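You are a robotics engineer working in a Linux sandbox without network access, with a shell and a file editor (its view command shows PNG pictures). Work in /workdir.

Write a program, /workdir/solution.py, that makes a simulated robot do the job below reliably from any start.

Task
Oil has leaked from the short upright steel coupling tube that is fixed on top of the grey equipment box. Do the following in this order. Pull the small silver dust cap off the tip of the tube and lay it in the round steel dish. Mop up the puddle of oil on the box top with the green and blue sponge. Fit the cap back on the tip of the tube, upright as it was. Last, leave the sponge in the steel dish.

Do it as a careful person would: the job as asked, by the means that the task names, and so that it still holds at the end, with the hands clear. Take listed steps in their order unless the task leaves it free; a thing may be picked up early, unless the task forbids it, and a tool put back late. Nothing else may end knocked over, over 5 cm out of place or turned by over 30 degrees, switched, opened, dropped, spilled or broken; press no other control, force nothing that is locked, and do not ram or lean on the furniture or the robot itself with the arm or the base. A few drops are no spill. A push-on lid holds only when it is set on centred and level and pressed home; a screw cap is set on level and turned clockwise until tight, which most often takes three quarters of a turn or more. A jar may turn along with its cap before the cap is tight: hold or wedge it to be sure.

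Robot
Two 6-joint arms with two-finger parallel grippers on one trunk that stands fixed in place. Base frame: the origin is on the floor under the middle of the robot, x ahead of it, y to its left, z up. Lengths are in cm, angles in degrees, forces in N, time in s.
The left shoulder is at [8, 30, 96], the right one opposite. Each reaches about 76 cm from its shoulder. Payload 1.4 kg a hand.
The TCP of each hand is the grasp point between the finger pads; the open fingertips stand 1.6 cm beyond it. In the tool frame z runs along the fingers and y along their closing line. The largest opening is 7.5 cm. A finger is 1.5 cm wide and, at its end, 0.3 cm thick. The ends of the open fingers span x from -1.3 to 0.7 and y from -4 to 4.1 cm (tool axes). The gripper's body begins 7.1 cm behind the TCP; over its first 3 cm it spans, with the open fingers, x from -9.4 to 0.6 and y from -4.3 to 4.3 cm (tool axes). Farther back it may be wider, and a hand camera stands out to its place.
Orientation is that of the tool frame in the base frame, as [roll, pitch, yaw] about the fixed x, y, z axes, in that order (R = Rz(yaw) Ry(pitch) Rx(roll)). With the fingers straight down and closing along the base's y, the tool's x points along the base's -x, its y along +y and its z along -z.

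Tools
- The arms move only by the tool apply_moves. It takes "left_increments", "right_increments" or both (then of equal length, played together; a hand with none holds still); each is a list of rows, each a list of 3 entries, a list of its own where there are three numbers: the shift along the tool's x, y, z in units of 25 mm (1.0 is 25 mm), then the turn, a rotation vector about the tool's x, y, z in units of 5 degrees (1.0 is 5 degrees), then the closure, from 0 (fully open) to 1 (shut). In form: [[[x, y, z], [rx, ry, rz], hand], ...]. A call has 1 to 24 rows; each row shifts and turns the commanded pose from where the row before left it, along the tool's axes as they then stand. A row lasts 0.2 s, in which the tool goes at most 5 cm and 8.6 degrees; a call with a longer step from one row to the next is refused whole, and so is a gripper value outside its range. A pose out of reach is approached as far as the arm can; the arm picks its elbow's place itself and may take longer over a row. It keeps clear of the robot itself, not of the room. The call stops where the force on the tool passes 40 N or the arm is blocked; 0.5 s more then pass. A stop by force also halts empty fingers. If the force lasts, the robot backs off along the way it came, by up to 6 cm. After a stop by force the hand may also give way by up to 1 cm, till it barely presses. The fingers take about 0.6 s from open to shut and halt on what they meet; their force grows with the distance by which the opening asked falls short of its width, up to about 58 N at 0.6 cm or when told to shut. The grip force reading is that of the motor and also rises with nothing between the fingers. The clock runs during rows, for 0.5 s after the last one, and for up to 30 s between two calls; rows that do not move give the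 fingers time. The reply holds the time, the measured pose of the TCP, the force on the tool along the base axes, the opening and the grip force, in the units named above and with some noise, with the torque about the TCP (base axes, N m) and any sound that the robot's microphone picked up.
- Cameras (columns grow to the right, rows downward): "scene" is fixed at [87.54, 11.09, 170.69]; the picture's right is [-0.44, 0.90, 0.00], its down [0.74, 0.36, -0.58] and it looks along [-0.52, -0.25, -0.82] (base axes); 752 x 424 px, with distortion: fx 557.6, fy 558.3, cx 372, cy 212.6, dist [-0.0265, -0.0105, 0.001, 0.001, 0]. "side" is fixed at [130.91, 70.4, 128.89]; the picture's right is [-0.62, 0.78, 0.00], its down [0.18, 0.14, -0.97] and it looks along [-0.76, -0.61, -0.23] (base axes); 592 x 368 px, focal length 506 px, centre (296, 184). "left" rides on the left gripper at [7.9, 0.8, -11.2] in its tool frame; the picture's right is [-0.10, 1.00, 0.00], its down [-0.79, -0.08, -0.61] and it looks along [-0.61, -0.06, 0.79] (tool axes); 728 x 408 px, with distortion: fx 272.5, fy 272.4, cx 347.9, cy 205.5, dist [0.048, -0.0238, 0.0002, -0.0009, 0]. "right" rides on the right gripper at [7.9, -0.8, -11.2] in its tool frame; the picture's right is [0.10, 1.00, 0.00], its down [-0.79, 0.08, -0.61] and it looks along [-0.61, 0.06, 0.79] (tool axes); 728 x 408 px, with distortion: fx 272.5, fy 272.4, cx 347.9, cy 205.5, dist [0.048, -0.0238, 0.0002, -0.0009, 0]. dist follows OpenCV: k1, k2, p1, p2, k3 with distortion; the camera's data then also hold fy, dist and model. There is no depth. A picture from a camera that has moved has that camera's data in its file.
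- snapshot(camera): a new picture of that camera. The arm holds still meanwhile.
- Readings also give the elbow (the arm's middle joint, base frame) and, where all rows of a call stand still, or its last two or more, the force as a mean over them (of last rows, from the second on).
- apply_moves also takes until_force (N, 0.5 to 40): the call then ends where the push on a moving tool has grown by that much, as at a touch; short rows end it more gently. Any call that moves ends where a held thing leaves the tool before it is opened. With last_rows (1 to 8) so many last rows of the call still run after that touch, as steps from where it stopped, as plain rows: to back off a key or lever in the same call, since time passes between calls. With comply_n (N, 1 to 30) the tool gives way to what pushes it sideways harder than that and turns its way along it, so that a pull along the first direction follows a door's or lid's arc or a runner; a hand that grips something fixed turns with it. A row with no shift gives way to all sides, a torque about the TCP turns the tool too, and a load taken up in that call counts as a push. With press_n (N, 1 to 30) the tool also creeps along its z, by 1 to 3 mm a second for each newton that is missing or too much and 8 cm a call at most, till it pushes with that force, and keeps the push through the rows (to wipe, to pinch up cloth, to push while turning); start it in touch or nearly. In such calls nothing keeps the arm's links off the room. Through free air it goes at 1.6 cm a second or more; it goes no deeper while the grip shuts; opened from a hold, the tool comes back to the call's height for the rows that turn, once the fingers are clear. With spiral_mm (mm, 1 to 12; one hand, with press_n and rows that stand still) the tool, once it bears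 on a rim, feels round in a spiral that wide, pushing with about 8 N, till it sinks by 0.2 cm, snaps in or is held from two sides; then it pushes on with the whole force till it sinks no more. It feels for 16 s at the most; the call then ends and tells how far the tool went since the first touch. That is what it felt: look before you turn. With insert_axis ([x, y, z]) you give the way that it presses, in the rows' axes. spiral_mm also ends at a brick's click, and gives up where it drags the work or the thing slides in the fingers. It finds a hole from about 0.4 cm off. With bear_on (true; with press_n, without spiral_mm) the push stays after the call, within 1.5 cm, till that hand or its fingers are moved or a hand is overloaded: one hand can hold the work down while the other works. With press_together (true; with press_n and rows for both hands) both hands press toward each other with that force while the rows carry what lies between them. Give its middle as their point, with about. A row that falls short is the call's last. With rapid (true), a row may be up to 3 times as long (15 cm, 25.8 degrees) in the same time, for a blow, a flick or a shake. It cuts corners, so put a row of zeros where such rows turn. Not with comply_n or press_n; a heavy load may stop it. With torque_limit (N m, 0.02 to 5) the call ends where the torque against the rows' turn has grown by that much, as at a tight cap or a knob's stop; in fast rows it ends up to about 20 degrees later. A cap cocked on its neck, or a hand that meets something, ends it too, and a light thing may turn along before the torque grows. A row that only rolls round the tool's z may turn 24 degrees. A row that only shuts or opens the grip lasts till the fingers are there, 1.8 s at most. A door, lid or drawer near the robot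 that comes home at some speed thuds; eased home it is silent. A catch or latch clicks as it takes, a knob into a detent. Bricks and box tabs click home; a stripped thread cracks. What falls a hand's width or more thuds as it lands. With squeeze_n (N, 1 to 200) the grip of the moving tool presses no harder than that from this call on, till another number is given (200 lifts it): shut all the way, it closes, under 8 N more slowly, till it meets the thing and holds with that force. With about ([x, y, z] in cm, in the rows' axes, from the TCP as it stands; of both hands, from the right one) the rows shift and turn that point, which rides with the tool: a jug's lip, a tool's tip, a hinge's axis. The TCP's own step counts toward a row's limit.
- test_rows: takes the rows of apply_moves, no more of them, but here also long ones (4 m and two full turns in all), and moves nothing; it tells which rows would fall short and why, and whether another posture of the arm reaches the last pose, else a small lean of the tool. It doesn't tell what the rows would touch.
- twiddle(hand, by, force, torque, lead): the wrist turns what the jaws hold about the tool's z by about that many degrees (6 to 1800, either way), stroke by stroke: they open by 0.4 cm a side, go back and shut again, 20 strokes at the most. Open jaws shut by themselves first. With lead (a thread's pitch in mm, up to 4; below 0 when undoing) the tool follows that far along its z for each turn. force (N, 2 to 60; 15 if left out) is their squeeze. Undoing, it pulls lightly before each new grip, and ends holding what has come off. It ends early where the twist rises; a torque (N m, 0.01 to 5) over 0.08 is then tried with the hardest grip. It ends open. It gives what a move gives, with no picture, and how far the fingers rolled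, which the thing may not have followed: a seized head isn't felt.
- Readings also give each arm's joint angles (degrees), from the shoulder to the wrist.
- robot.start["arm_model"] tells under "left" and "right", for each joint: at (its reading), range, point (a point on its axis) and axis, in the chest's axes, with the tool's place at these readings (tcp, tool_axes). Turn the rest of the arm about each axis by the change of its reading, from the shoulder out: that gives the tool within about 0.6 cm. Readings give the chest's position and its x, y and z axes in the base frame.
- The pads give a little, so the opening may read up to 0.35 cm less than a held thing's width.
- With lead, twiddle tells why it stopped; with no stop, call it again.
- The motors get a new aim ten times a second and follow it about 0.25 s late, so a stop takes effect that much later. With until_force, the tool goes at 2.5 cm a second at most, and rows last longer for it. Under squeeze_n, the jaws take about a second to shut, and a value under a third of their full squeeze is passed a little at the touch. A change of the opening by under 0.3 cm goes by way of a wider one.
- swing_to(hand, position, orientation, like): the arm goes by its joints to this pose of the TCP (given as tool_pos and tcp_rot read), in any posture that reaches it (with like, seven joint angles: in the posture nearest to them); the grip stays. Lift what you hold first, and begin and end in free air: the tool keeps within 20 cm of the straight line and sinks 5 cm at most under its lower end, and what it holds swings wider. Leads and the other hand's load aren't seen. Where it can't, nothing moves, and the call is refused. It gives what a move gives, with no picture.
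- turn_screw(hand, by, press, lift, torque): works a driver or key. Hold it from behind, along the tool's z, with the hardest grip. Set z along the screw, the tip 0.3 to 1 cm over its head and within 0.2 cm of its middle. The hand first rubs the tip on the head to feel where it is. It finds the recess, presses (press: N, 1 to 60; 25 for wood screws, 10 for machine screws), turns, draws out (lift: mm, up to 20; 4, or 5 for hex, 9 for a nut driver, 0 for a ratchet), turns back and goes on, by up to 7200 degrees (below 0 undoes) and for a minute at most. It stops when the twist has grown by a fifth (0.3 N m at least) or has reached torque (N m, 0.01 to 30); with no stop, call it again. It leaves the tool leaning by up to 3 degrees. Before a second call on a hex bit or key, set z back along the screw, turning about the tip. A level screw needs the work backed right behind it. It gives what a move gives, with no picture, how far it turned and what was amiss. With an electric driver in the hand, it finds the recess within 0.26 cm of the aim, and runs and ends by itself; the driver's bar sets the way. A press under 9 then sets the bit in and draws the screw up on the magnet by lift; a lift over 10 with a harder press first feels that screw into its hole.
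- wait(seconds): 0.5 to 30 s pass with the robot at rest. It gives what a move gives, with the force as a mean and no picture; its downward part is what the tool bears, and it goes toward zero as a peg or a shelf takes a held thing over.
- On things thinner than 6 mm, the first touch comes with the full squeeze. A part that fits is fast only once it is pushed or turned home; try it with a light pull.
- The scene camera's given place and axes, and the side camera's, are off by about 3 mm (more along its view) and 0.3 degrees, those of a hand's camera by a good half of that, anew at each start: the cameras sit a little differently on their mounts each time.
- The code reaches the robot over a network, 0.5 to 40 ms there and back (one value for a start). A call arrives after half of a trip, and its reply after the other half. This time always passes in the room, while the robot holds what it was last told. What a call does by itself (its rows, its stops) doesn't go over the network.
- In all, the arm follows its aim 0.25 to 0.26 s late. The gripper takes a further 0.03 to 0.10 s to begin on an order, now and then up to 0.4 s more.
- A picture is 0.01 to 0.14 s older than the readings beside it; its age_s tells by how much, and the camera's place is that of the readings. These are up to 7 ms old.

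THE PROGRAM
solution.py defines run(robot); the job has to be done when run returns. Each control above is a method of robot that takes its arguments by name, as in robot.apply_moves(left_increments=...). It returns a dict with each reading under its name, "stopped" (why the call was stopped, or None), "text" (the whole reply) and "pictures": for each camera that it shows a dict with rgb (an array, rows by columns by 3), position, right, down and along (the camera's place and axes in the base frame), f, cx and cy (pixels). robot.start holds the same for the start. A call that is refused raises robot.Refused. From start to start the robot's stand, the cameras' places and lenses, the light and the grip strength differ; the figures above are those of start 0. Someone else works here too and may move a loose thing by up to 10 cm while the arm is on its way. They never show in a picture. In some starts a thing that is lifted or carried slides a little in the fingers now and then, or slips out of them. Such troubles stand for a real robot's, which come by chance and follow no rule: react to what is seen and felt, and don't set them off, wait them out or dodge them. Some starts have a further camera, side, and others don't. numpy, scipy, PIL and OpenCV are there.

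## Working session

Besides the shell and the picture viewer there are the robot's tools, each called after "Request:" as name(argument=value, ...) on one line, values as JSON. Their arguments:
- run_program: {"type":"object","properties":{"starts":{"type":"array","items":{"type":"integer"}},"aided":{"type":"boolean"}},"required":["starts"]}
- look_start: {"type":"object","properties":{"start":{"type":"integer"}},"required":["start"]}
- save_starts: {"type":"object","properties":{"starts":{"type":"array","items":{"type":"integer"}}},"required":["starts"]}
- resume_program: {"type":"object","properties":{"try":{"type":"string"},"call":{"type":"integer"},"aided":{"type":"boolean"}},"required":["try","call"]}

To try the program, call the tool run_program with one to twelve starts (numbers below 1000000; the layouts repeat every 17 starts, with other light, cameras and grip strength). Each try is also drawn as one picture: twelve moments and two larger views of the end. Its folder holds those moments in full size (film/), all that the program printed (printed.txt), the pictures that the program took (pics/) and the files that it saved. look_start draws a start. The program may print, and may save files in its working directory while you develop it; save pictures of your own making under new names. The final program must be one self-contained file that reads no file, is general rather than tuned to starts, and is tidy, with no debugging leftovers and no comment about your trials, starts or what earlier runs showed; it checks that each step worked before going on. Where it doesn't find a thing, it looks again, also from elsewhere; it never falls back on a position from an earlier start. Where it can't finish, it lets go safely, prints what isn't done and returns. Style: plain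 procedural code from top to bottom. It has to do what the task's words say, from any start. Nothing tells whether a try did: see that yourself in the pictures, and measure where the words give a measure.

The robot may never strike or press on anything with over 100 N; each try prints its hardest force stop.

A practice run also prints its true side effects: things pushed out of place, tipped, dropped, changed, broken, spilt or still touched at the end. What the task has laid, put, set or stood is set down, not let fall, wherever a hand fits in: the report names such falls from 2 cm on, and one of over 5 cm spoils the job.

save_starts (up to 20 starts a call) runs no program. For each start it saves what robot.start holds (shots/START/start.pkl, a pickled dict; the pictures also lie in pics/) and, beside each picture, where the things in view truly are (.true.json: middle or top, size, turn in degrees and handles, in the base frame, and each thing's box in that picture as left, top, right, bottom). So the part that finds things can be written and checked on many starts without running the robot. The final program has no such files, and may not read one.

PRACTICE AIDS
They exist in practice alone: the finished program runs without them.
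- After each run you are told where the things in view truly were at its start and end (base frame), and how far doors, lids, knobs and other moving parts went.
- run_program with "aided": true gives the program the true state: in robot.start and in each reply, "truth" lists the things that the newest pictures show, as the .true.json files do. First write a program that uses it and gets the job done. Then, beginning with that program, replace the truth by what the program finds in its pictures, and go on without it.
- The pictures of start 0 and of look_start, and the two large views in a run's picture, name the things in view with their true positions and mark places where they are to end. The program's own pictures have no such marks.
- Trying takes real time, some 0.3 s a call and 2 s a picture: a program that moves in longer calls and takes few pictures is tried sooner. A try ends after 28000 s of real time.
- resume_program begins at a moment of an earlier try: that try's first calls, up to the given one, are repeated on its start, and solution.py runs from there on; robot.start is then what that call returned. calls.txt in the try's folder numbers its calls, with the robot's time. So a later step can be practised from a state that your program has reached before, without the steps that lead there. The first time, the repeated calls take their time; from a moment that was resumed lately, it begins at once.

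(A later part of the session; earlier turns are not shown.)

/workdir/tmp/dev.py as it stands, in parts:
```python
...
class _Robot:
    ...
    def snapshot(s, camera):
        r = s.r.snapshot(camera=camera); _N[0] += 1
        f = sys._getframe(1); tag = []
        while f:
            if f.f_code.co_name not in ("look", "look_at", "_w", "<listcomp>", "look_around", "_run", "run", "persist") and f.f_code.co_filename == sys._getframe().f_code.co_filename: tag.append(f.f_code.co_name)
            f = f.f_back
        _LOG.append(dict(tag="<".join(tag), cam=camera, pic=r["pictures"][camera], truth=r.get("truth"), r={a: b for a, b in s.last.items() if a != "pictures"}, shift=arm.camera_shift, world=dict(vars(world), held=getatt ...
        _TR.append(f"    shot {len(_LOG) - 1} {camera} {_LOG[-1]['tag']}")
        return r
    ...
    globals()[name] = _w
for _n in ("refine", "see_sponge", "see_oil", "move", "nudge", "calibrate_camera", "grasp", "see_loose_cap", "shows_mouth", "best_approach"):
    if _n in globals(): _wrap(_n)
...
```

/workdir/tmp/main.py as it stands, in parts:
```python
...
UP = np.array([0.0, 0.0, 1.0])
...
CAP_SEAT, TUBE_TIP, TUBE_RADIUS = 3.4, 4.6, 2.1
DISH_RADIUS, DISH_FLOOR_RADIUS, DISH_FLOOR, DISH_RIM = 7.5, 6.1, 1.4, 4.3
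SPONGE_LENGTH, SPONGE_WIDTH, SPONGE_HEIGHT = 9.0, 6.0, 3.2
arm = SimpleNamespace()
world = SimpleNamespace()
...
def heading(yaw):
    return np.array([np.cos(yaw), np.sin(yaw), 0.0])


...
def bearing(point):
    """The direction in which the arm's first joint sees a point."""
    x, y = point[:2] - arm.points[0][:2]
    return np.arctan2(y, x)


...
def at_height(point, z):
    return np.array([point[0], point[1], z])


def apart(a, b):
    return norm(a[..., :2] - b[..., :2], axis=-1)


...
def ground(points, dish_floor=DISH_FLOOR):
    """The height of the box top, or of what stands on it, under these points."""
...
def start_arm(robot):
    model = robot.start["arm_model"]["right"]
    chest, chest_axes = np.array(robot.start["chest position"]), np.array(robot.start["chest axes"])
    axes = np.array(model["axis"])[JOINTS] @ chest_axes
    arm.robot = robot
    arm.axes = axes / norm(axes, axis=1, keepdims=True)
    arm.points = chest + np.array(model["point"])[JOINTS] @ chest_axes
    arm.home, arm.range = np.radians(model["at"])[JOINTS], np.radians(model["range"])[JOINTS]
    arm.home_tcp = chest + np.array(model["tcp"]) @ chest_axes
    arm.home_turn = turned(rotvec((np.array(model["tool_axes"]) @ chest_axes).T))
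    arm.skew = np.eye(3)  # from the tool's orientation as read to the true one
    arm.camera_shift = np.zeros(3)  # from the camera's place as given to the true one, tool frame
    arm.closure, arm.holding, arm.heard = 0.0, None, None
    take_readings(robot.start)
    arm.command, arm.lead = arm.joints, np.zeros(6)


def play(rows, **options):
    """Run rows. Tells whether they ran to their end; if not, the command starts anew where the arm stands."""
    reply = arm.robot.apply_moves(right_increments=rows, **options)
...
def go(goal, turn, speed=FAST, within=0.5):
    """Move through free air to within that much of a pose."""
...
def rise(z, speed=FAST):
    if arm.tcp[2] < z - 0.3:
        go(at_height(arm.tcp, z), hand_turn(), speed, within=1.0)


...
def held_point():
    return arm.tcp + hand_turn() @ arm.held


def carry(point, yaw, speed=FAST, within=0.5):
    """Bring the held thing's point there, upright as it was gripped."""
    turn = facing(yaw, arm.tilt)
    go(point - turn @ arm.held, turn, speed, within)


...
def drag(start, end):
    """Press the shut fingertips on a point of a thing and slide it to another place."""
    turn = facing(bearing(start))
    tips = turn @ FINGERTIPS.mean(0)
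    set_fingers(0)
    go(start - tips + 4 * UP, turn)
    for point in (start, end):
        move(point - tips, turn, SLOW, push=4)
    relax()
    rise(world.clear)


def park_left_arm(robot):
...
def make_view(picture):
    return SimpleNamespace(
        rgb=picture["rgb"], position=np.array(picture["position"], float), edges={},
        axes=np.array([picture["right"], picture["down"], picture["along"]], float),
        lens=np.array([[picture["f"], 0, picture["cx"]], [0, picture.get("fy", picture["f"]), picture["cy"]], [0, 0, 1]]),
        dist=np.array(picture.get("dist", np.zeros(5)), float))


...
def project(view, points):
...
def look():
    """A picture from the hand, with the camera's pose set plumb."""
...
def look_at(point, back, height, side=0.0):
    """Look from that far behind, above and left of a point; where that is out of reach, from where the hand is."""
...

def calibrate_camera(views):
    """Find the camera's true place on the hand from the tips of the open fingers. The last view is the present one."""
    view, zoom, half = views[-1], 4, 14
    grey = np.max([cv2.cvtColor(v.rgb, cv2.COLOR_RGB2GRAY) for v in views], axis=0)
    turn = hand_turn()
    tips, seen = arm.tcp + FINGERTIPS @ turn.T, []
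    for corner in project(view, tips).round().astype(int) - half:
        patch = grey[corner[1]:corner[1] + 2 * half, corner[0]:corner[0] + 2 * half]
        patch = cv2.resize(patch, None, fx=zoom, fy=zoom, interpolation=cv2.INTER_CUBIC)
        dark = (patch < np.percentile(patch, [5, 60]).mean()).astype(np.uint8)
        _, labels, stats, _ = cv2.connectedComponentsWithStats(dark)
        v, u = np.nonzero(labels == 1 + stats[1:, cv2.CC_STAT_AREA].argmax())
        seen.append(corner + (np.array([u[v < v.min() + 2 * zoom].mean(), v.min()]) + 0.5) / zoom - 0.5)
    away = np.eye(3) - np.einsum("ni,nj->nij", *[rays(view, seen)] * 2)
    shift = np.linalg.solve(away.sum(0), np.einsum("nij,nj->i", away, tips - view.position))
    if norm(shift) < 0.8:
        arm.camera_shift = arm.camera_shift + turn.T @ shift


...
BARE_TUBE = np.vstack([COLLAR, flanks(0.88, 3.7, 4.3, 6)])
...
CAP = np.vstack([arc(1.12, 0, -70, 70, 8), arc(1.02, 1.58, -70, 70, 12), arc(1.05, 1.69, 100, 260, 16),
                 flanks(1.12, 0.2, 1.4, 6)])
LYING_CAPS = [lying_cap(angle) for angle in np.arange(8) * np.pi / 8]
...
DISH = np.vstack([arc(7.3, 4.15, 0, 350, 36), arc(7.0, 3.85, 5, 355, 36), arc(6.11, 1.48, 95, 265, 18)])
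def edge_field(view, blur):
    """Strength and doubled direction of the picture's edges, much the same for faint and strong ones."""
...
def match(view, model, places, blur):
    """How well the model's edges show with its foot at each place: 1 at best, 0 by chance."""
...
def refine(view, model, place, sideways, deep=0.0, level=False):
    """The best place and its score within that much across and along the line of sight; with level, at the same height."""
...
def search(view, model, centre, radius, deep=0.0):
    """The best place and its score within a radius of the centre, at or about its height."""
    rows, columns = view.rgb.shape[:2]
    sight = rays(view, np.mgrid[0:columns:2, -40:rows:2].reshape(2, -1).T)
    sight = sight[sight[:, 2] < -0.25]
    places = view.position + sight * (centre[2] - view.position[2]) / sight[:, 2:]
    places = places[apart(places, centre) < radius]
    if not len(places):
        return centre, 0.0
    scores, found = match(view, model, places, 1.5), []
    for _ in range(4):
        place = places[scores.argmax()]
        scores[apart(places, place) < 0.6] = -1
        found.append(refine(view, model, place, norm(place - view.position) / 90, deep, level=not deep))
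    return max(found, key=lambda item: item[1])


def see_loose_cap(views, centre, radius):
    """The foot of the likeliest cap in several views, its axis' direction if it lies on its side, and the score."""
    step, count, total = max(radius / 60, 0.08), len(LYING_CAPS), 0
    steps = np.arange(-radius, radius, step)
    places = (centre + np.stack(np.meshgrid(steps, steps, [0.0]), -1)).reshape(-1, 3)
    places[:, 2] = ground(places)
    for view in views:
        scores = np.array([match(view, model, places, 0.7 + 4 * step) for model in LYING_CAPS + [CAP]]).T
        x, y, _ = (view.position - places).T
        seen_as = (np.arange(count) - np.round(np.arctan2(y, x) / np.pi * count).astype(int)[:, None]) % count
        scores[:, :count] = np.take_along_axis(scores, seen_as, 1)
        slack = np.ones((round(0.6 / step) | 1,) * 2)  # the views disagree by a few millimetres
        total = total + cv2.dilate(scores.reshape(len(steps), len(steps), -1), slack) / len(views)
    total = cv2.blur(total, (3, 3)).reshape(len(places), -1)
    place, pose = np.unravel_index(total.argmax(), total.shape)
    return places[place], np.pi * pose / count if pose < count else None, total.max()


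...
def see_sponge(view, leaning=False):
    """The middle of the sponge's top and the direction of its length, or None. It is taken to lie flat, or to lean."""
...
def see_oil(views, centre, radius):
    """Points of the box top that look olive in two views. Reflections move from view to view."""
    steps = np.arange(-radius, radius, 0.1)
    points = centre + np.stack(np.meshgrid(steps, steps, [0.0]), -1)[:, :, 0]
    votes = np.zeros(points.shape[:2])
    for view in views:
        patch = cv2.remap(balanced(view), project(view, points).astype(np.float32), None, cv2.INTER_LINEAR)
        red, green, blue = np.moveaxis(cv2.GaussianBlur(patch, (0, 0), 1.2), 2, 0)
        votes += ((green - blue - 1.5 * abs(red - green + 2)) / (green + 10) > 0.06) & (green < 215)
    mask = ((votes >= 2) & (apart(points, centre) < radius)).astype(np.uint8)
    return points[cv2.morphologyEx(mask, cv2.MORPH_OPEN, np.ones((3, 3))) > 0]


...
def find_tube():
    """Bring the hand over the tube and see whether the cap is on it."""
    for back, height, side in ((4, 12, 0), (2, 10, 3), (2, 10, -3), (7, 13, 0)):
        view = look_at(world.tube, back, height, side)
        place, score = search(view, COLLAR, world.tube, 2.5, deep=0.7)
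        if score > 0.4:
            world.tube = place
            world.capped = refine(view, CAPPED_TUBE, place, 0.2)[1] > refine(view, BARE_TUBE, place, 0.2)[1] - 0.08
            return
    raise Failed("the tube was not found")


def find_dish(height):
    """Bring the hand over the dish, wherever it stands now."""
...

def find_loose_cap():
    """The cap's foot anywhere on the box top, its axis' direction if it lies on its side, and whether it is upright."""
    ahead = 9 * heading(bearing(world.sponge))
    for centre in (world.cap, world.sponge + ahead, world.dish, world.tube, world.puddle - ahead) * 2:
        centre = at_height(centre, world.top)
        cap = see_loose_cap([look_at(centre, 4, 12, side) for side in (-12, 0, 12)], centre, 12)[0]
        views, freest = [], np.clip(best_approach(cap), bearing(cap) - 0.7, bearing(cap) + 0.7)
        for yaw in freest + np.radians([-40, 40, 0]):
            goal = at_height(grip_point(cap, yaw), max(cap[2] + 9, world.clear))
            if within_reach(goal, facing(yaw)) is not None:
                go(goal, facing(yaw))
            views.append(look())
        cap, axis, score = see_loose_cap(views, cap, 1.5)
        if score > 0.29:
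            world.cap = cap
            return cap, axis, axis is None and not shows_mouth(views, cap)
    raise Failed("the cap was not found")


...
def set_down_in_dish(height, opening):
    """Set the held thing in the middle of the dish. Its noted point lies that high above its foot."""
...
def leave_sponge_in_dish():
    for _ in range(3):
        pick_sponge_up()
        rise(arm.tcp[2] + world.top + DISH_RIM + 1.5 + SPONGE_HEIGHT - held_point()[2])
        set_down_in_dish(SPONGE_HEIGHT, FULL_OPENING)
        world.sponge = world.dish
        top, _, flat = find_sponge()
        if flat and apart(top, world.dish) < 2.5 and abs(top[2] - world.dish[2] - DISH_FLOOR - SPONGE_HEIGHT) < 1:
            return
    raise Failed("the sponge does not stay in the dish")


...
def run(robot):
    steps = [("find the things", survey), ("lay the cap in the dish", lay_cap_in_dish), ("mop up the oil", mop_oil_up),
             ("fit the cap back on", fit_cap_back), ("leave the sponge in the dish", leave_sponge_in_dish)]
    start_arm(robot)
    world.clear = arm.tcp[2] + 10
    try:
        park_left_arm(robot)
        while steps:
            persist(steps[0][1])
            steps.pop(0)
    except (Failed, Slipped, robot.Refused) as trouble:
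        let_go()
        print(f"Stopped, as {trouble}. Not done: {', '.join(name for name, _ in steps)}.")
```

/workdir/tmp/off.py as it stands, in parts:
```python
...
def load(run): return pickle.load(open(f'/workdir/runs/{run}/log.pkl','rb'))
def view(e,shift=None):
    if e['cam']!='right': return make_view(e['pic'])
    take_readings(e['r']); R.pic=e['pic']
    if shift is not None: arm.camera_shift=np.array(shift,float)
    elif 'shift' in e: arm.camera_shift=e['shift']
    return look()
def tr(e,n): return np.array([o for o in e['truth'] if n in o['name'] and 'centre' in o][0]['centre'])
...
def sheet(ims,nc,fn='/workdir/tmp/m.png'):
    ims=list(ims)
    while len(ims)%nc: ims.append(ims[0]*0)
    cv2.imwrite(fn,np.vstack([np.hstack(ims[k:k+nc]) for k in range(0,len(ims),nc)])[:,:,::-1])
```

View /workdir/tmp/m1.png

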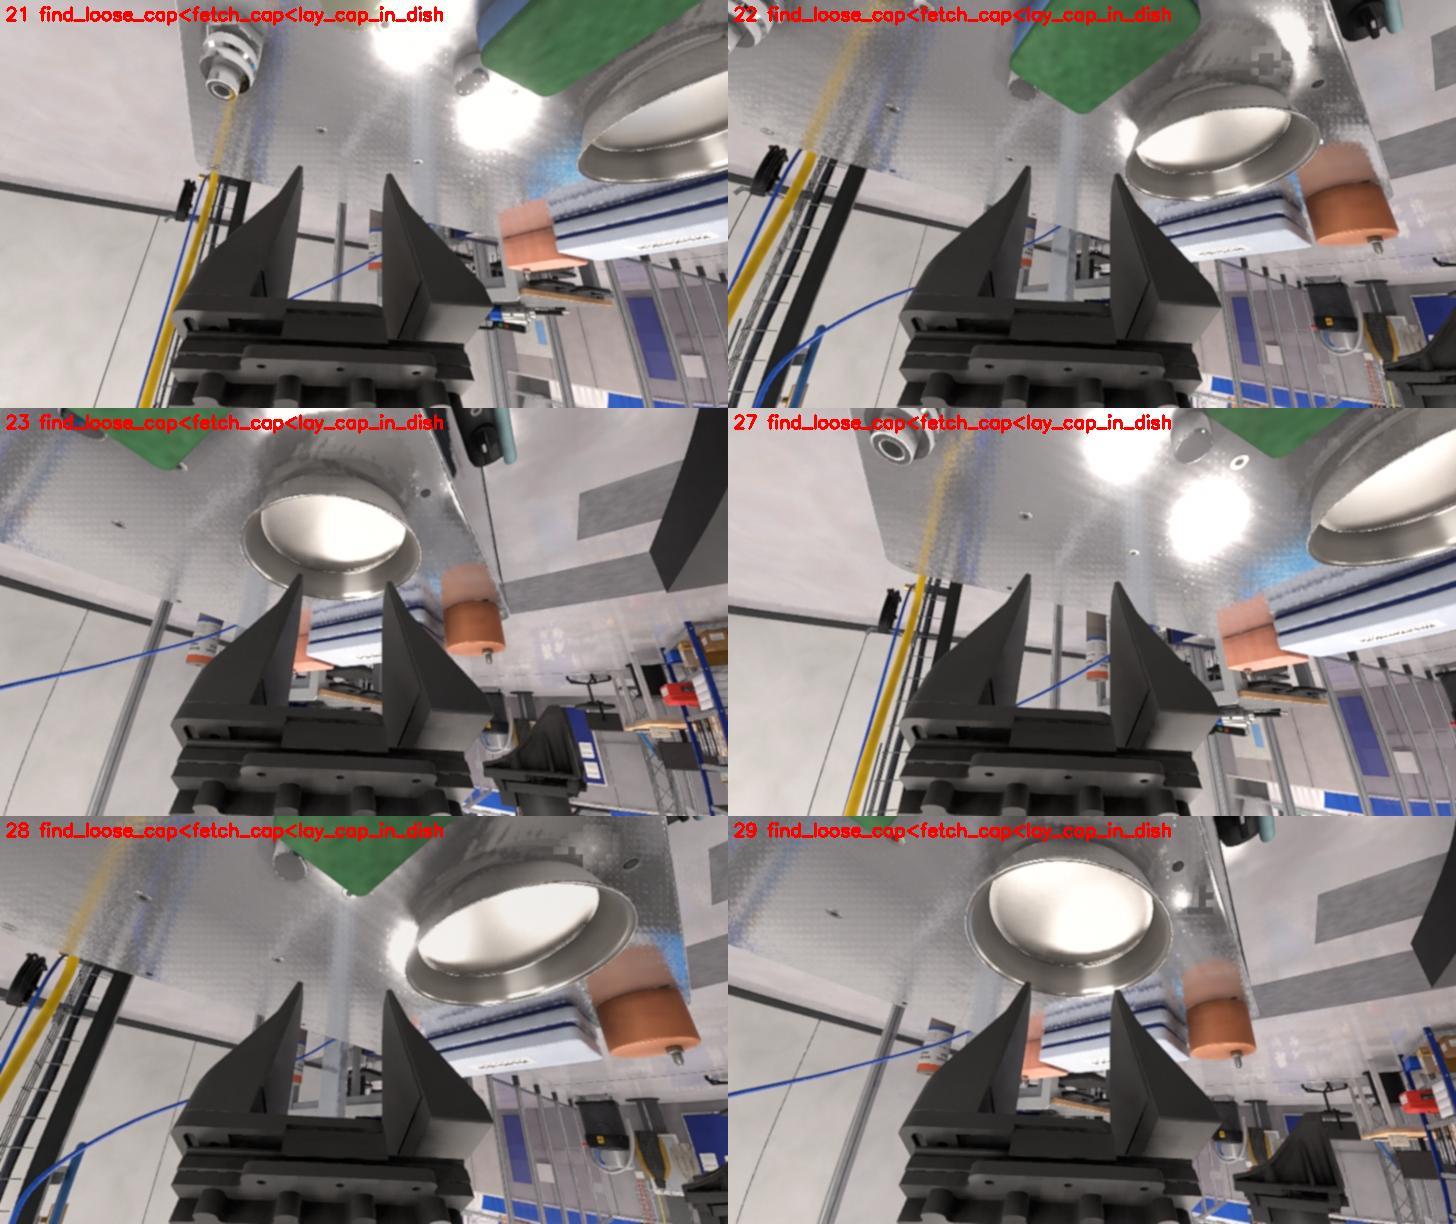

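```bash
cd /workdir/tmp; cat > d1.py <<'E'
from off import *
import glob
ims=[]
for run in sorted(glob.glob('/workdir/runs/02[01]_*'))[:12]:
    run=run.split('/')[-1]
    try: L=load(run)
    except: continue
    S=[e for e in L if e['cam']=='scene']
    for e in S[1:2]:
        try: c=tr(e,'dust cap')
        except: c=None
        v0,v=view(S[0]),view(e)
        print(run,c)
        mid=project(v,np.array([50,-8,87.])).astype(int)
        a,b=[x.rgb[max(mid[1]-75,0):mid[1]+75,mid[0]-130:mid[0]+130] for x in (v0,v)]
        d=np.clip(abs(cv2.GaussianBlur(a.astype(np.float32),(0,0),1)-cv2.GaussianBlur(b.astype(np.float32),(0,0),1))*4,0,255).astype(np.uint8)
        im=cv2.resize(np.hstack([a,b,d]),None,fx=2,fy=2,interpolation=cv2.INTER_CUBIC)
        if c is not None:
            u=(project(v,c)-[mid[0]-130,max(mid[1]-75,0)])*2
            cv2.circle(im,(int(u[0])+1040,int(u[1])),22,(255,0,0),1)
        ims.append(cv2.resize(im,(1560,300)))
sheet(ims[:5],1)
E
python d1.py
```

```text
020_start1 [49.4 -1.4 87.7]
020_start10 [43.5  4.9 88.8]
020_start11 [43.5 10.  88.8]
020_start12 [ 52.9 -16.2  87.4]
020_start13 [ 57.3 -14.3  87.4]
020_start14 [ 55.  -21.5  90.9]
020_start8 [44.4 10.2 88.8]
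020_start9 [52.4 -2.  87.4]
021_start1 [48.9 -0.6 87.7]
021_start12 [ 53.2 -16.8  87.4]
021_start13 [ 57.3 -13.9  87.4]
021_start6 [58.5 -8.1 87.4]
```

View /workdir/tmp/m.png

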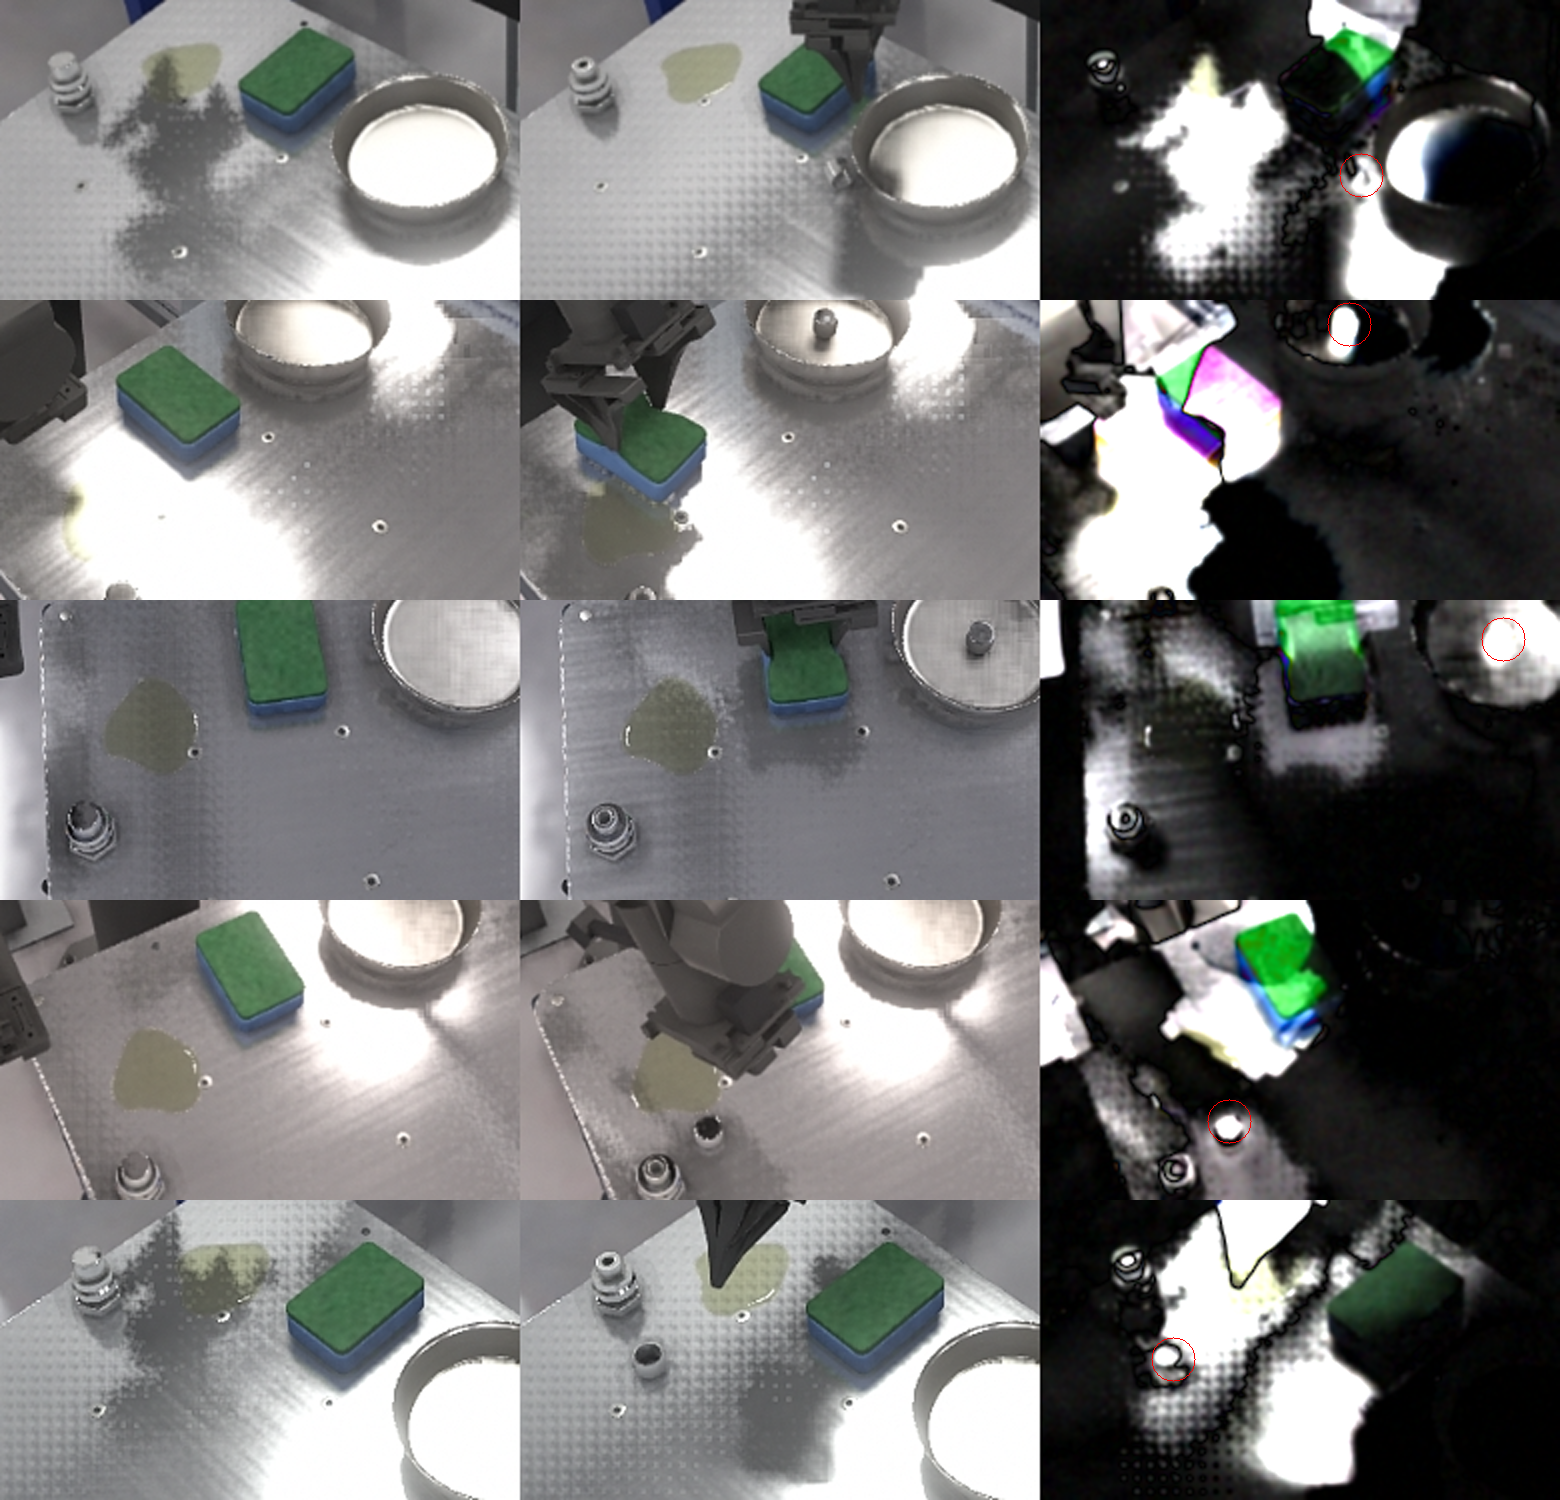

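```bash
cd /workdir/tmp; cat > d2.py <<'E'
from off import *
import glob,time
def cands(v0,v,centre,radius=30,blur=0.8,step=0.25,k=3):
    steps=np.arange(-radius,radius,step)
    places=(centre+np.stack(np.meshgrid(steps,steps,[0.0]),-1)).reshape(-1,3)
    places[:,2]=ground(places)
    f0,f=edge_field(v0,blur),edge_field(v,blur)
    d=SimpleNamespace(**vars(v)); d.edges={blur:f-f0}
    sc=np.array([match(d,mo,places,blur) for mo in LYING_CAPS+[CAP]]).max(0)
    out=[]
    for _ in range(k):
        i=sc.argmax(); out.append((places[i].copy(),sc[i])); sc[apart(places,places[i])<2.5]=-1
    return out
for run in sorted(glob.glob('/workdir/runs/0[12][0-9]_*')):
    run=run.split('/')[-1]
    if run<'015': continue
    try: L=load(run)
    except: continue
    S=[e for e in L if e['cam']=='scene']
    for e in S[1:]:
        try: c=tr(e,'dust cap')
        except: continue
        if c[2]>90.5 or c[2]<86: continue
        vars(world).update(e['world'])
        if not hasattr(world,'rest'): continue
        v0,v=view(S[0]),view(e)
        t=time.process_time()
        out=cands(v0,v,at_height(world.rest[0],world.top),25)
        print(run,c,[(round(float(apart(p,c)),1),round(float(s),2)) for p,s in out],round(time.process_time()-t,1))
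E
python d2.py
```

```text
015_start2 [ 40.3 -17.7  87.7] [(1.3, 0.36), (9.5, 0.33), (11.1, 0.32)] 1.6
015_start2 [ 39.8 -16.8  87.4] [(0.2, 0.45), (12.8, 0.34), (10.7, 0.33)] 1.6
015_start2 [ 40.  -17.1  87.7] [(1.7, 0.37), (10.7, 0.33), (9.7, 0.29)] 1.5
015_start2 [ 39.9 -17.   87.4] [(1.8, 0.34), (10.5, 0.31), (12.6, 0.31)] 1.4
016_start1 [ 55.8 -16.7  87.4] [(0.8, 0.45), (13.5, 0.43), (8.6, 0.38)] 1.4
016_start5 [50.8 -7.8 87.4] [(26.8, 0.38), (1.1, 0.36), (20.5, 0.35)] 1.3
016_start5 [ 52.2 -13.3  87.4] [(18.3, 0.39), (1.8, 0.37), (21.1, 0.34)] 1.3
016_start5 [46.  11.  88.8] [(0.8, 0.39), (3.6, 0.35), (28.9, 0.33)] 1.2
016_start5 [53.3 -3.7 87.4] [(1.5, 0.47), (24.9, 0.36), (1.7, 0.34)] 1.2
016_start5 [51.  -7.5 87.4] [(1.8, 0.41), (1.1, 0.38), (27.0, 0.33)] 1.1
016_start5 [42.2  7.9 88.8] [(1.0, 0.49), (37.0, 0.26), (10.2, 0.25)] 1.1
016_start5 [ 53.1 -11.7  87.4] [(1.9, 0.57), (21.4, 0.42), (1.1, 0.41)] 1.2
016_start5 [53.4 -7.8 87.7] [(32.5, 0.36), (21.9, 0.35), (28.4, 0.35)] 1.2
016_start6 [58.7 -9.7 87.4] [(21.8, 0.61), (0.4, 0.47), (22.6, 0.46)] 1.1
016_start8 [57.7 -9.8 87.4] [(0.5, 0.44), (18.5, 0.35), (12.1, 0.34)] 1.2
017_start0 [ 56.5 -16.8  87.4] [(13.1, 0.45), (15.7, 0.45), (9.4, 0.44)] 1.2
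017_start1 [49.  -2.8 87.4] [(27.6, 0.44), (21.8, 0.4), (23.6, 0.38)] 1.2
017_start2 [56.  -9.5 87.4] [(18.3, 0.5), (0.4, 0.46), (17.8, 0.45)] 1.4
017_start3 [ 61.3 -15.   87.4] [(0.3, 0.42), (14.4, 0.4), (28.1, 0.35)] 1.3
017_start4 [44.2  2.2 88.8] [(0.7, 0.55), (7.9, 0.46), (21.9, 0.43)] 1.3
017_start5 [43.5 10.  88.8] [(1.1, 0.59), (16.7, 0.44), (26.3, 0.41)] 1.4
017_start6 [58.4 -8.  87.4] [(21.7, 0.58), (0.2, 0.55), (22.9, 0.45)] 1.4
017_start7 [43.4  5.1 88.8] [(1.3, 0.52), (36.8, 0.42), (21.6, 0.41)] 1.3
018_start1 [48.3 -3.1 87.4] [(27.4, 0.43), (21.1, 0.39), (23.4, 0.38)] 1.5
018_start5 [43.5 10.  88.8] [(1.4, 0.56), (26.5, 0.42), (16.6, 0.42)] 1.3
018_start5 [53.1 -0.8 87.4] [(1.5, 0.51), (26.0, 0.38), (31.4, 0.35)] 1.3
018_start6 [58.4 -7.8 87.4] [(21.7, 0.6), (0.3, 0.55), (22.9, 0.47)] 1.6
018_start7 [46.9 -5.5 87.4] [(17.6, 0.43), (20.2, 0.42), (32.5, 0.42)] 1.7
019_start1 [49.5 -1.2 87.7] [(29.1, 0.44), (24.9, 0.38), (23.3, 0.37)] 1.9
019_start1 [49.2  8.7 88.8] [(0.8, 0.69), (25.5, 0.55), (21.9, 0.52)] 1.9
019_start5 [43.4  9.9 88.8] [(1.6, 0.6), (16.5, 0.42), (26.4, 0.42)] 1.7
019_start5 [52.8 -1.5 87.4] [(18.3, 0.46), (1.6, 0.42), (25.0, 0.38)] 1.5
019_start6 [58.5 -8.1 87.4] [(21.8, 0.58), (0.3, 0.48), (22.9, 0.47)] 1.7
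019_start7 [47.7 -5.3 87.4] [(31.3, 0.43), (33.1, 0.42), (16.1, 0.41)] 1.4
020_start1 [49.4 -1.4 87.7] [(28.9, 0.43), (24.7, 0.39), (23.1, 0.37)] 1.5
020_start1 [43.   5.2 88.8] [(0.5, 0.62), (19.2, 0.49), (16.1, 0.49)] 1.4
020_start10 [43.5  4.9 88.8] [(20.4, 0.46), (0.8, 0.43), (12.9, 0.41)] 1.6
020_start10 [54.2 -9.8 87.4] [(0.4, 0.5), (16.7, 0.39), (14.2, 0.37)] 1.8
020_start11 [43.5 10.  88.8] [(0.7, 0.48), (18.9, 0.34), (19.5, 0.32)] 1.7
020_start11 [ 51.  -10.7  87.4] [(12.5, 0.34), (26.8, 0.34), (0.5, 0.33)] 1.7
020_start12 [ 52.9 -16.2  87.4] [(0.9, 0.47), (28.3, 0.43), (18.5, 0.36)] 1.9
020_start13 [ 57.3 -14.3  87.4] [(0.4, 0.56), (10.2, 0.55), (5.9, 0.45)] 1.6
020_start14 [43.8 10.1 88.8] [(2.6, 0.44), (16.5, 0.37), (39.7, 0.36)] 1.7
020_start8 [44.4 10.2 88.8] [(9.2, 0.4), (5.0, 0.39), (37.0, 0.35)] 1.5
020_start9 [52.4 -2.  87.4] [(13.2, 0.39), (11.7, 0.36), (18.1, 0.35)] 1.6
021_start1 [48.9 -0.6 87.7] [(29.7, 0.44), (23.2, 0.4), (25.7, 0.39)] 1.4
021_start12 [ 53.2 -16.8  87.4] [(1.1, 0.6), (28.5, 0.4), (19.1, 0.36)] 1.3
021_start13 [ 57.3 -13.9  87.4] [(10.6, 0.58), (0.4, 0.51), (12.4, 0.45)] 1.4
021_start6 [58.5 -8.1 87.4] [(21.8, 0.6), (22.9, 0.49), (0.2, 0.45)] 1.5
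021_start9 [55.2 -3.5 87.4] [(14.7, 0.45), (2.0, 0.38), (19.1, 0.37)] 1.7
```

```bash
cd /workdir/tmp; cat > d3.py <<'E'
from off import *
import glob
ims=[]
for run in sorted(glob.glob('/workdir/runs/01[34]_*'))[:24]:
    run=run.split('/')[-1]
    L=load(run); e=L[0]; v=view(e)
    im=cv2.resize(v.rgb,(376,212),interpolation=cv2.INTER_AREA)
    cv2.putText(im,run[4:]+' '+str(v.position.round().astype(int)),(3,15),0,.5,(255,0,0),1)
    ims.append(im)
sheet(ims,4)
E
python d3.py
```

```text
(no output)
```

View /workdir/tmp/m.png

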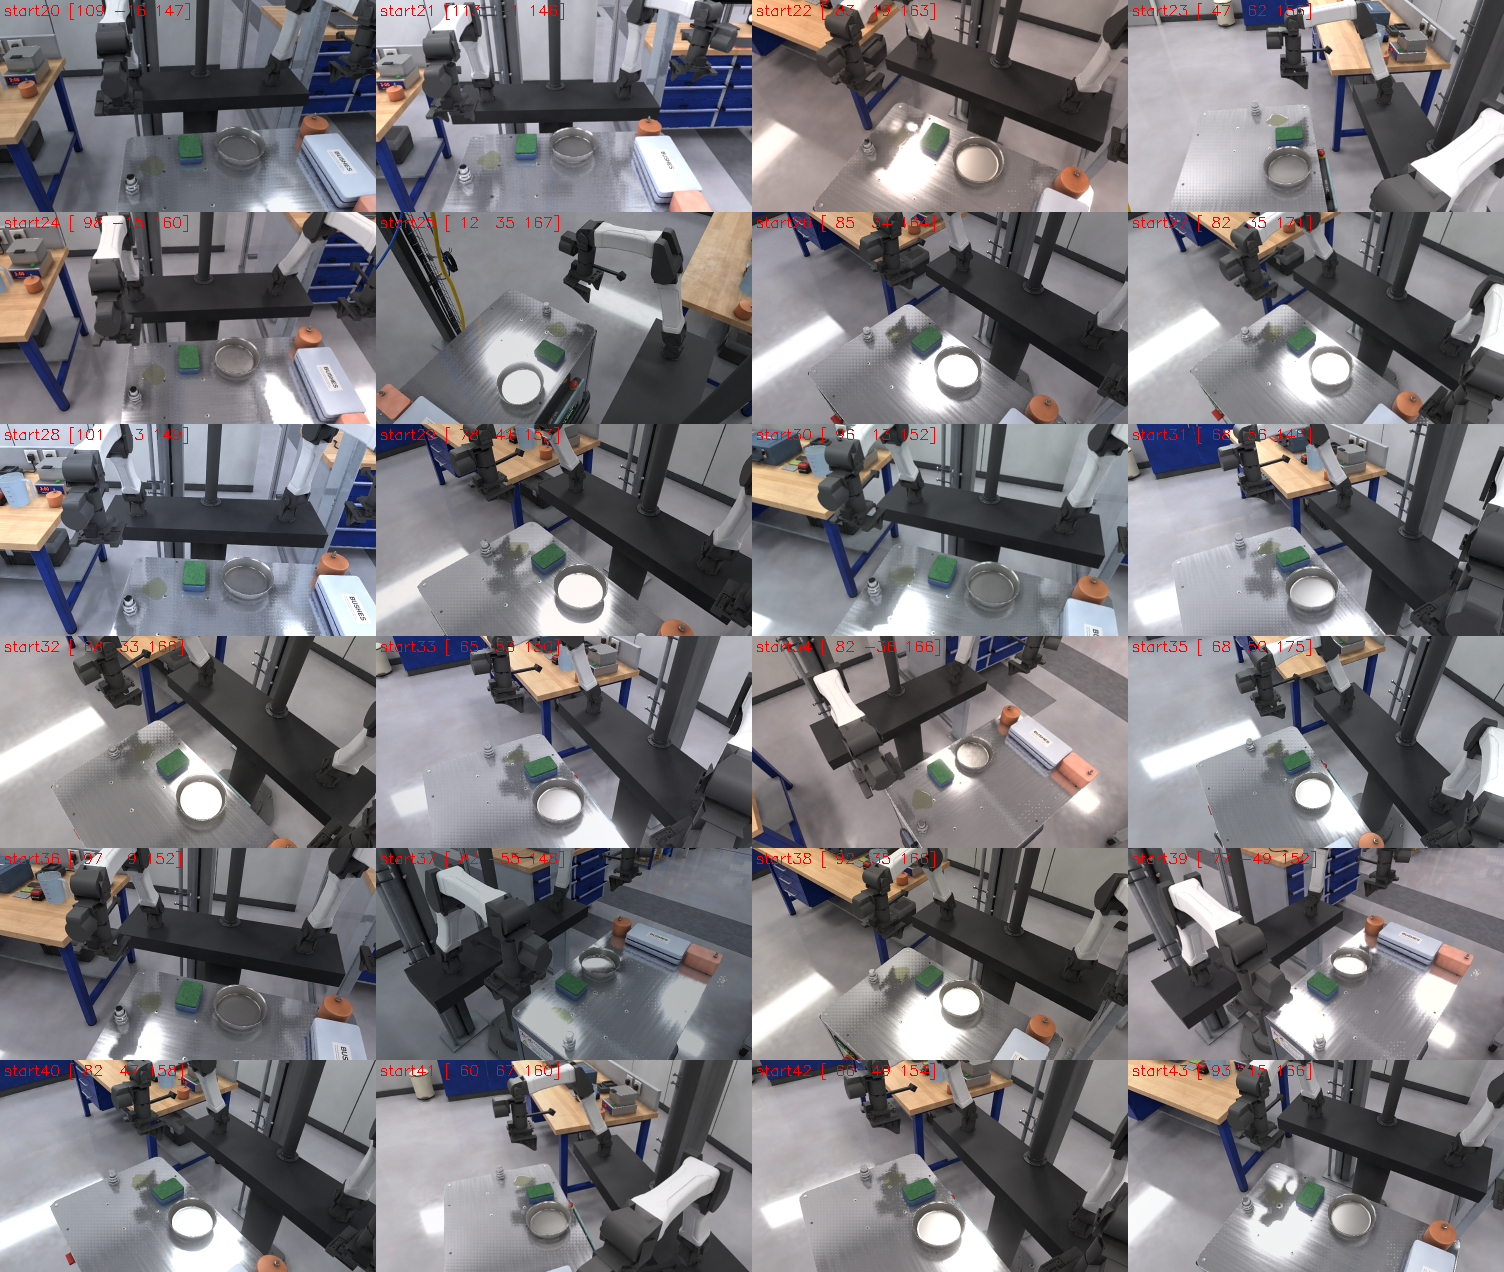

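```bash
cd /workdir/tmp; cat > d4.py <<'E'
import pickle,numpy as np,re,glob
T_,F_=[],[]
for run in sorted(glob.glob('/workdir/runs/0[12][0-9]_*')):
    name=run.split('/')[-1]
    if name<'019': continue
    try: C=pickle.load(open(run+'/calls.pkl','rb'))
    except: continue
    T={}; last={}
    for c in C:
        last=dict(last); last.update({o['name']:(o['centre'],o.get('tilt')) for o in c['r'].get('truth') or [] if 'centre' in o}); T[c['n']]=last
    n=0; app=False
    for l in open(run+'/trace.txt'):
        m=re.match(r' +#(\d+)',l)
        if m: n=int(m[1])
        if 'best_approach' in l: app=True
        if '== grip_loose' in l: app=False
        m=re.search(r'see_loose_cap.*\(\[(.*)\], (\S+), (\S+)\)',l)
        if m:
            p=np.array(m[1].split(),float); t=T[n].get('coupling dust cap')
            if app and t:
                d=np.linalg.norm(p[:2]-t[0][:2])
                (T_ if d<2.2 else F_).append((float(m[3]),name,round(d,1),t[1],m[2],tuple(p.round(1))))
            app=False
print('true'); [print(x) for x in sorted(T_)[:14]]; print(len(T_))
print('false'); [print(x) for x in sorted(F_)[::-1][:16]]; print(len(F_))
E
python d4.py | sed 's/np.float64//g'
```

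```text
true
(0.25, '020_start9', (1.2), 180, 'None', ((56.1), (1.8), (85.9)))
(0.28, '020_start9', (1.0), 180, 'None', ((53.6), (-1.8), (85.9)))
(0.28, '021_start1', (0.6), 90, '1.18', ((49.4), (-0.2), (86.6)))
(0.28, '021_start9', (0.4), 0, 'None', ((60.4), (-26.4), (90.6)))
(0.29, '019_start1', (0.1), 90, '1.18', ((49.4), (-1.1), (86.5)))
(0.29, '021_start9', (0.8), 0, 'None', ((59.3), (-26.2), (90.6)))
(0.3, '020_start9', (0.9), 180, 'None', ((53.5), (-1.8), (85.9)))
(0.3, '020_start9', (1.5), 180, 'None', ((55.0), (0.1), (85.9)))
(0.3, '021_start9', (0.7), 0, 'None', ((59.4), (-26.1), (90.6)))
(0.3, '021_start9', (0.9), 180, 'None', ((56.0), (-3.7), (86.0)))
(0.31, '019_start1', (0.2), 90, '1.18', ((49.4), (-1.0), (86.5)))
(0.31, '020_start9', (1.0), 180, 'None', ((54.4), (-1.0), (85.9)))
(0.31, '021_start6', (0.2), 90, '1.57', ((45.5), (-22.9), (86.5)))
(0.31, '021_start9', (0.3), 0, 'None', ((60.2), (-26.3), (90.6)))
64
false
(0.25, '021_start12', (17.3), 0, 'None', ((58.5), (-20.6), (87.4)))
(0.25, '021_start12', (17.2), 0, 'None', ((58.4), (-20.6), (87.4)))
(0.23, '021_start1', (26.0), 90, 'None', ((58.2), (-24.9), (86.6)))
(0.23, '020_start10', (18.1), 0, 'None', ((57.8), (-27.1), (87.2)))
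(0.2, '021_start12', (22.5), 0, '2.75', ((43.5), (15.8), (91.7)))
(0.2, '021_start1', (26.9), 90, 'None', ((58.3), (-25.8), (86.6)))
(0.19, '020_start9', (11.7), 180, '2.75', ((49.9), (9.6), (90.2)))
(0.18, '021_start12', (22.6), 0, '2.75', ((43.5), (15.9), (91.7)))
(0.18, '020_start9', (11.5), 180, '2.36', ((50.2), (9.4), (90.2)))
(0.18, '020_start10', (27.2), 0, '1.18', ((50.4), (2.9), (87.2)))
(0.17, '020_start9', (11.5), 180, '2.36', ((50.0), (9.4), (90.2)))
(0.16, '021_start9', (26.3), 0, '1.57', ((53.2), (1.6), (90.3)))
(0.16, '021_start9', (6.6), 0, '0.00', ((66.1), (-29.2), (86.0)))
(0.16, '021_start12', (12.9), 0, '0.79', ((47.0), (6.8), (88.8)))
(0.15, '021_start9', (28.4), 0, '1.18', ((56.3), (1.6), (86.0)))
(0.15, '021_start9', (27.9), 0, '1.18', ((56.0), (1.1), (86.0)))
46
```

```bash
cd /workdir/tmp; cp main.py main_v6.py; python - <<'E'
s=open('main.py').read()
def rep(a,b):
    global s
    assert s.count(a)==1,(s.count(a),a)
    s=s.replace(a,b)
rep('''def calibrate_camera(views):''','''def look_from_outside():
    """A picture from the fixed camera, with the hand always in the same pose beside the box."""
    rise(world.clear)
    go(arm.lookout, arm.lookout_turn @ arm.skew, within=0.3)
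    return make_view(arm.robot.snapshot(camera="scene")["pictures"]["scene"])


def calibrate_camera(views):''')
rep('''    arm.command, arm.lead = arm.joints, np.zeros(6)


def play(''','''    arm.command, arm.lead = arm.joints, np.zeros(6)
    arm.lookout, arm.lookout_turn = arm.tcp + 10 * UP, arm.turn


def play(''')
rep('''    world.clear = arm.tcp[2] + 10
''','''    world.clear = arm.lookout[2]
''')
rep('''    rise(world.clear)
    seen = see_sponge(make_view(arm.robot.snapshot(camera="scene")["pictures"]["scene"]))
''','''    world.first_view = look_from_outside()
    seen = see_sponge(world.first_view)
''')
rep('''def see_loose_cap(views, centre, radius):
    """The foot of the likeliest cap in several views, its axis' direction if it lies on its side, and the score."""
    step, count, total = max(radius / 60, 0.08), len(LYING_CAPS), 0
    steps = np.arange(-radius, radius, step)
    places = (centre + np.stack(np.meshgrid(steps, steps, [0.0]), -1)).reshape(-1, 3)
    places[:, 2] = ground(places)
    for view in views:
''','''def grid(centre, radius, step):
    """A level square of points, in rows and columns."""
    steps = np.arange(-radius, radius, step)
    return centre + np.stack(np.meshgrid(steps, steps, [0.0]), -1)[:, :, 0]


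def see_new_caps(before, now):
    """The likeliest places for a cap that one view shows and an earlier view of the same camera does not."""
    places = grid((world.tube + world.dish) / 2, 26, 0.25).reshape(-1, 3)
    places[:, 2] = ground(places)
    change = SimpleNamespace(**{**vars(now), "rgb": now.rgb.astype(int) - before.rgb, "edges": {}})
    scores = np.max([np.minimum(match(now, model, places, 0.8), match(change, model, places, 0.8))
                     for model in LYING_CAPS + [CAP]], axis=0)
    seen, found = project(now, places + UP), []
    place = world.tube + CAP_SEAT * UP
    for _ in range(3):
        near = 2.5 * now.lens[0, 0] / norm(place - now.position)
        scores[norm(seen - project(now, place + UP), axis=1) < near] = -1
        place = places[scores.argmax()]
        found.append(place)
    return found


def see_loose_cap(views, centre, radius):
    """The foot of the likeliest cap in several views, its axis' direction if it lies on its side, and the score."""
    step, count, total = max(radius / 60, 0.08), len(LYING_CAPS), 0
    square = grid(centre, radius, step)
    places = square.reshape(-1, 3)
    places[:, 2] = ground(places)
    for view in views:
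''')
rep('''scores.reshape(len(steps), len(steps), -1), slack) / len(views)
    total = cv2.blur(total, (3, 3)).reshape(len(places), -1)
''','''scores.reshape(len(square), len(square), -1), slack) / len(views)
    total = cv2.blur(total, (3, 3)).reshape(len(places), -1)
    total[apart(places, world.tube) < TUBE_RADIUS + 0.6] = 0
''')
rep('''    steps = np.arange(-radius, radius, 0.1)
    points = centre + np.stack(np.meshgrid(steps, steps, [0.0]), -1)[:, :, 0]
''','''    points = grid(centre, radius, 0.1)
''')
rep('''refine(view, BARE_TUBE, place, 0.2)[1] - 0.08''','''refine(view, BARE_TUBE, place, 0.2)[1] - 0.15''')
rep('''def find_loose_cap():
    """The cap's foot anywhere on the box top, its axis' direction if it lies on its side, and whether it is upright."""
    ahead = 9 * heading(bearing(world.sponge))
    for centre in (world.cap, world.sponge + ahead, world.dish, world.tube, world.puddle - ahead) * 2:
        centre = at_height(centre, world.top)
        cap = see_loose_cap([look_at(centre, 4, 12, side) for side in (-12, 0, 12)], centre, 12)[0]
        views, freest''','''def likely_cap_places():
    """What is new to the fixed camera, and then what looks most like a cap to the hand, from part to part of the box."""
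    yield from see_new_caps(world.first_view, look_from_outside())
    ahead = 9 * heading(bearing(world.sponge))
    for sides in ((-12, 0, 12), (-16, -8), (8, 16)):
        for centre in (world.cap, world.sponge + ahead, world.dish, world.tube, world.puddle - ahead):
            centre = at_height(centre, world.top)
            yield see_loose_cap([look_at(centre, 4, 12, side) for side in sides], centre, 12)[0]


def find_loose_cap():
    """The cap's foot anywhere on the box top, its axis' direction if it lies on its side, and whether it is upright."""
    for cap in likely_cap_places():
        views, freest''')
rep('''        cap, axis, score = see_loose_cap(views, cap, 1.5)
        if score > 0.29:''','''        cap, axis, score = see_loose_cap(views, cap, 2.5)
        if score > 0.23:''')
rep('''    for _ in range(4):
        dish = world.dish
        carry(at_height(dish, world.top + DISH_RIM + 1.5 + height), bearing(dish))
        place, score = search(look(), DISH, at_height(dish, world.top), 14, deep=1.0)
        if score < 0.28:
            find_dish(world.clear + 2 - world.top)
''','''    for margin in (2.5, 4, 5, 6):
        dish = world.dish
        above = at_height(dish, max(world.top, dish[2]) + DISH_RIM + margin + height)
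        rise(arm.tcp[2] + above[2] - held_point()[2])
        carry(above, bearing(dish))
        place, score = search(look(), DISH, at_height(dish, world.top), 14, deep=1.0)
        if score < 0.28:
            find_dish(arm.tcp[2] + 2 - world.top)
''')
rep('''        rise(arm.tcp[2] + world.top + DISH_RIM + 1.5 + SPONGE_HEIGHT - held_point()[2])
        set_down_in_dish(SPONGE''','''        set_down_in_dish(SPONGE''')
open('main.py','w').write(s)
d=open('dev.py').read()
d=d.replace('"see_loose_cap", "shows_mouth"','"see_loose_cap", "see_new_caps", "shows_mouth"').replace('world=dict(vars(world), held','world=dict(vars(world), first_view=None, held')
open('dev.py','w').write(d)
E
python -c "import main"; cd ..; (cat tmp/main.py tmp/dev.py; echo "_SEED, _DO = 0, (1, 1)"; cat tmp/slips.py) > solution.py
```

```text
(no output)
```

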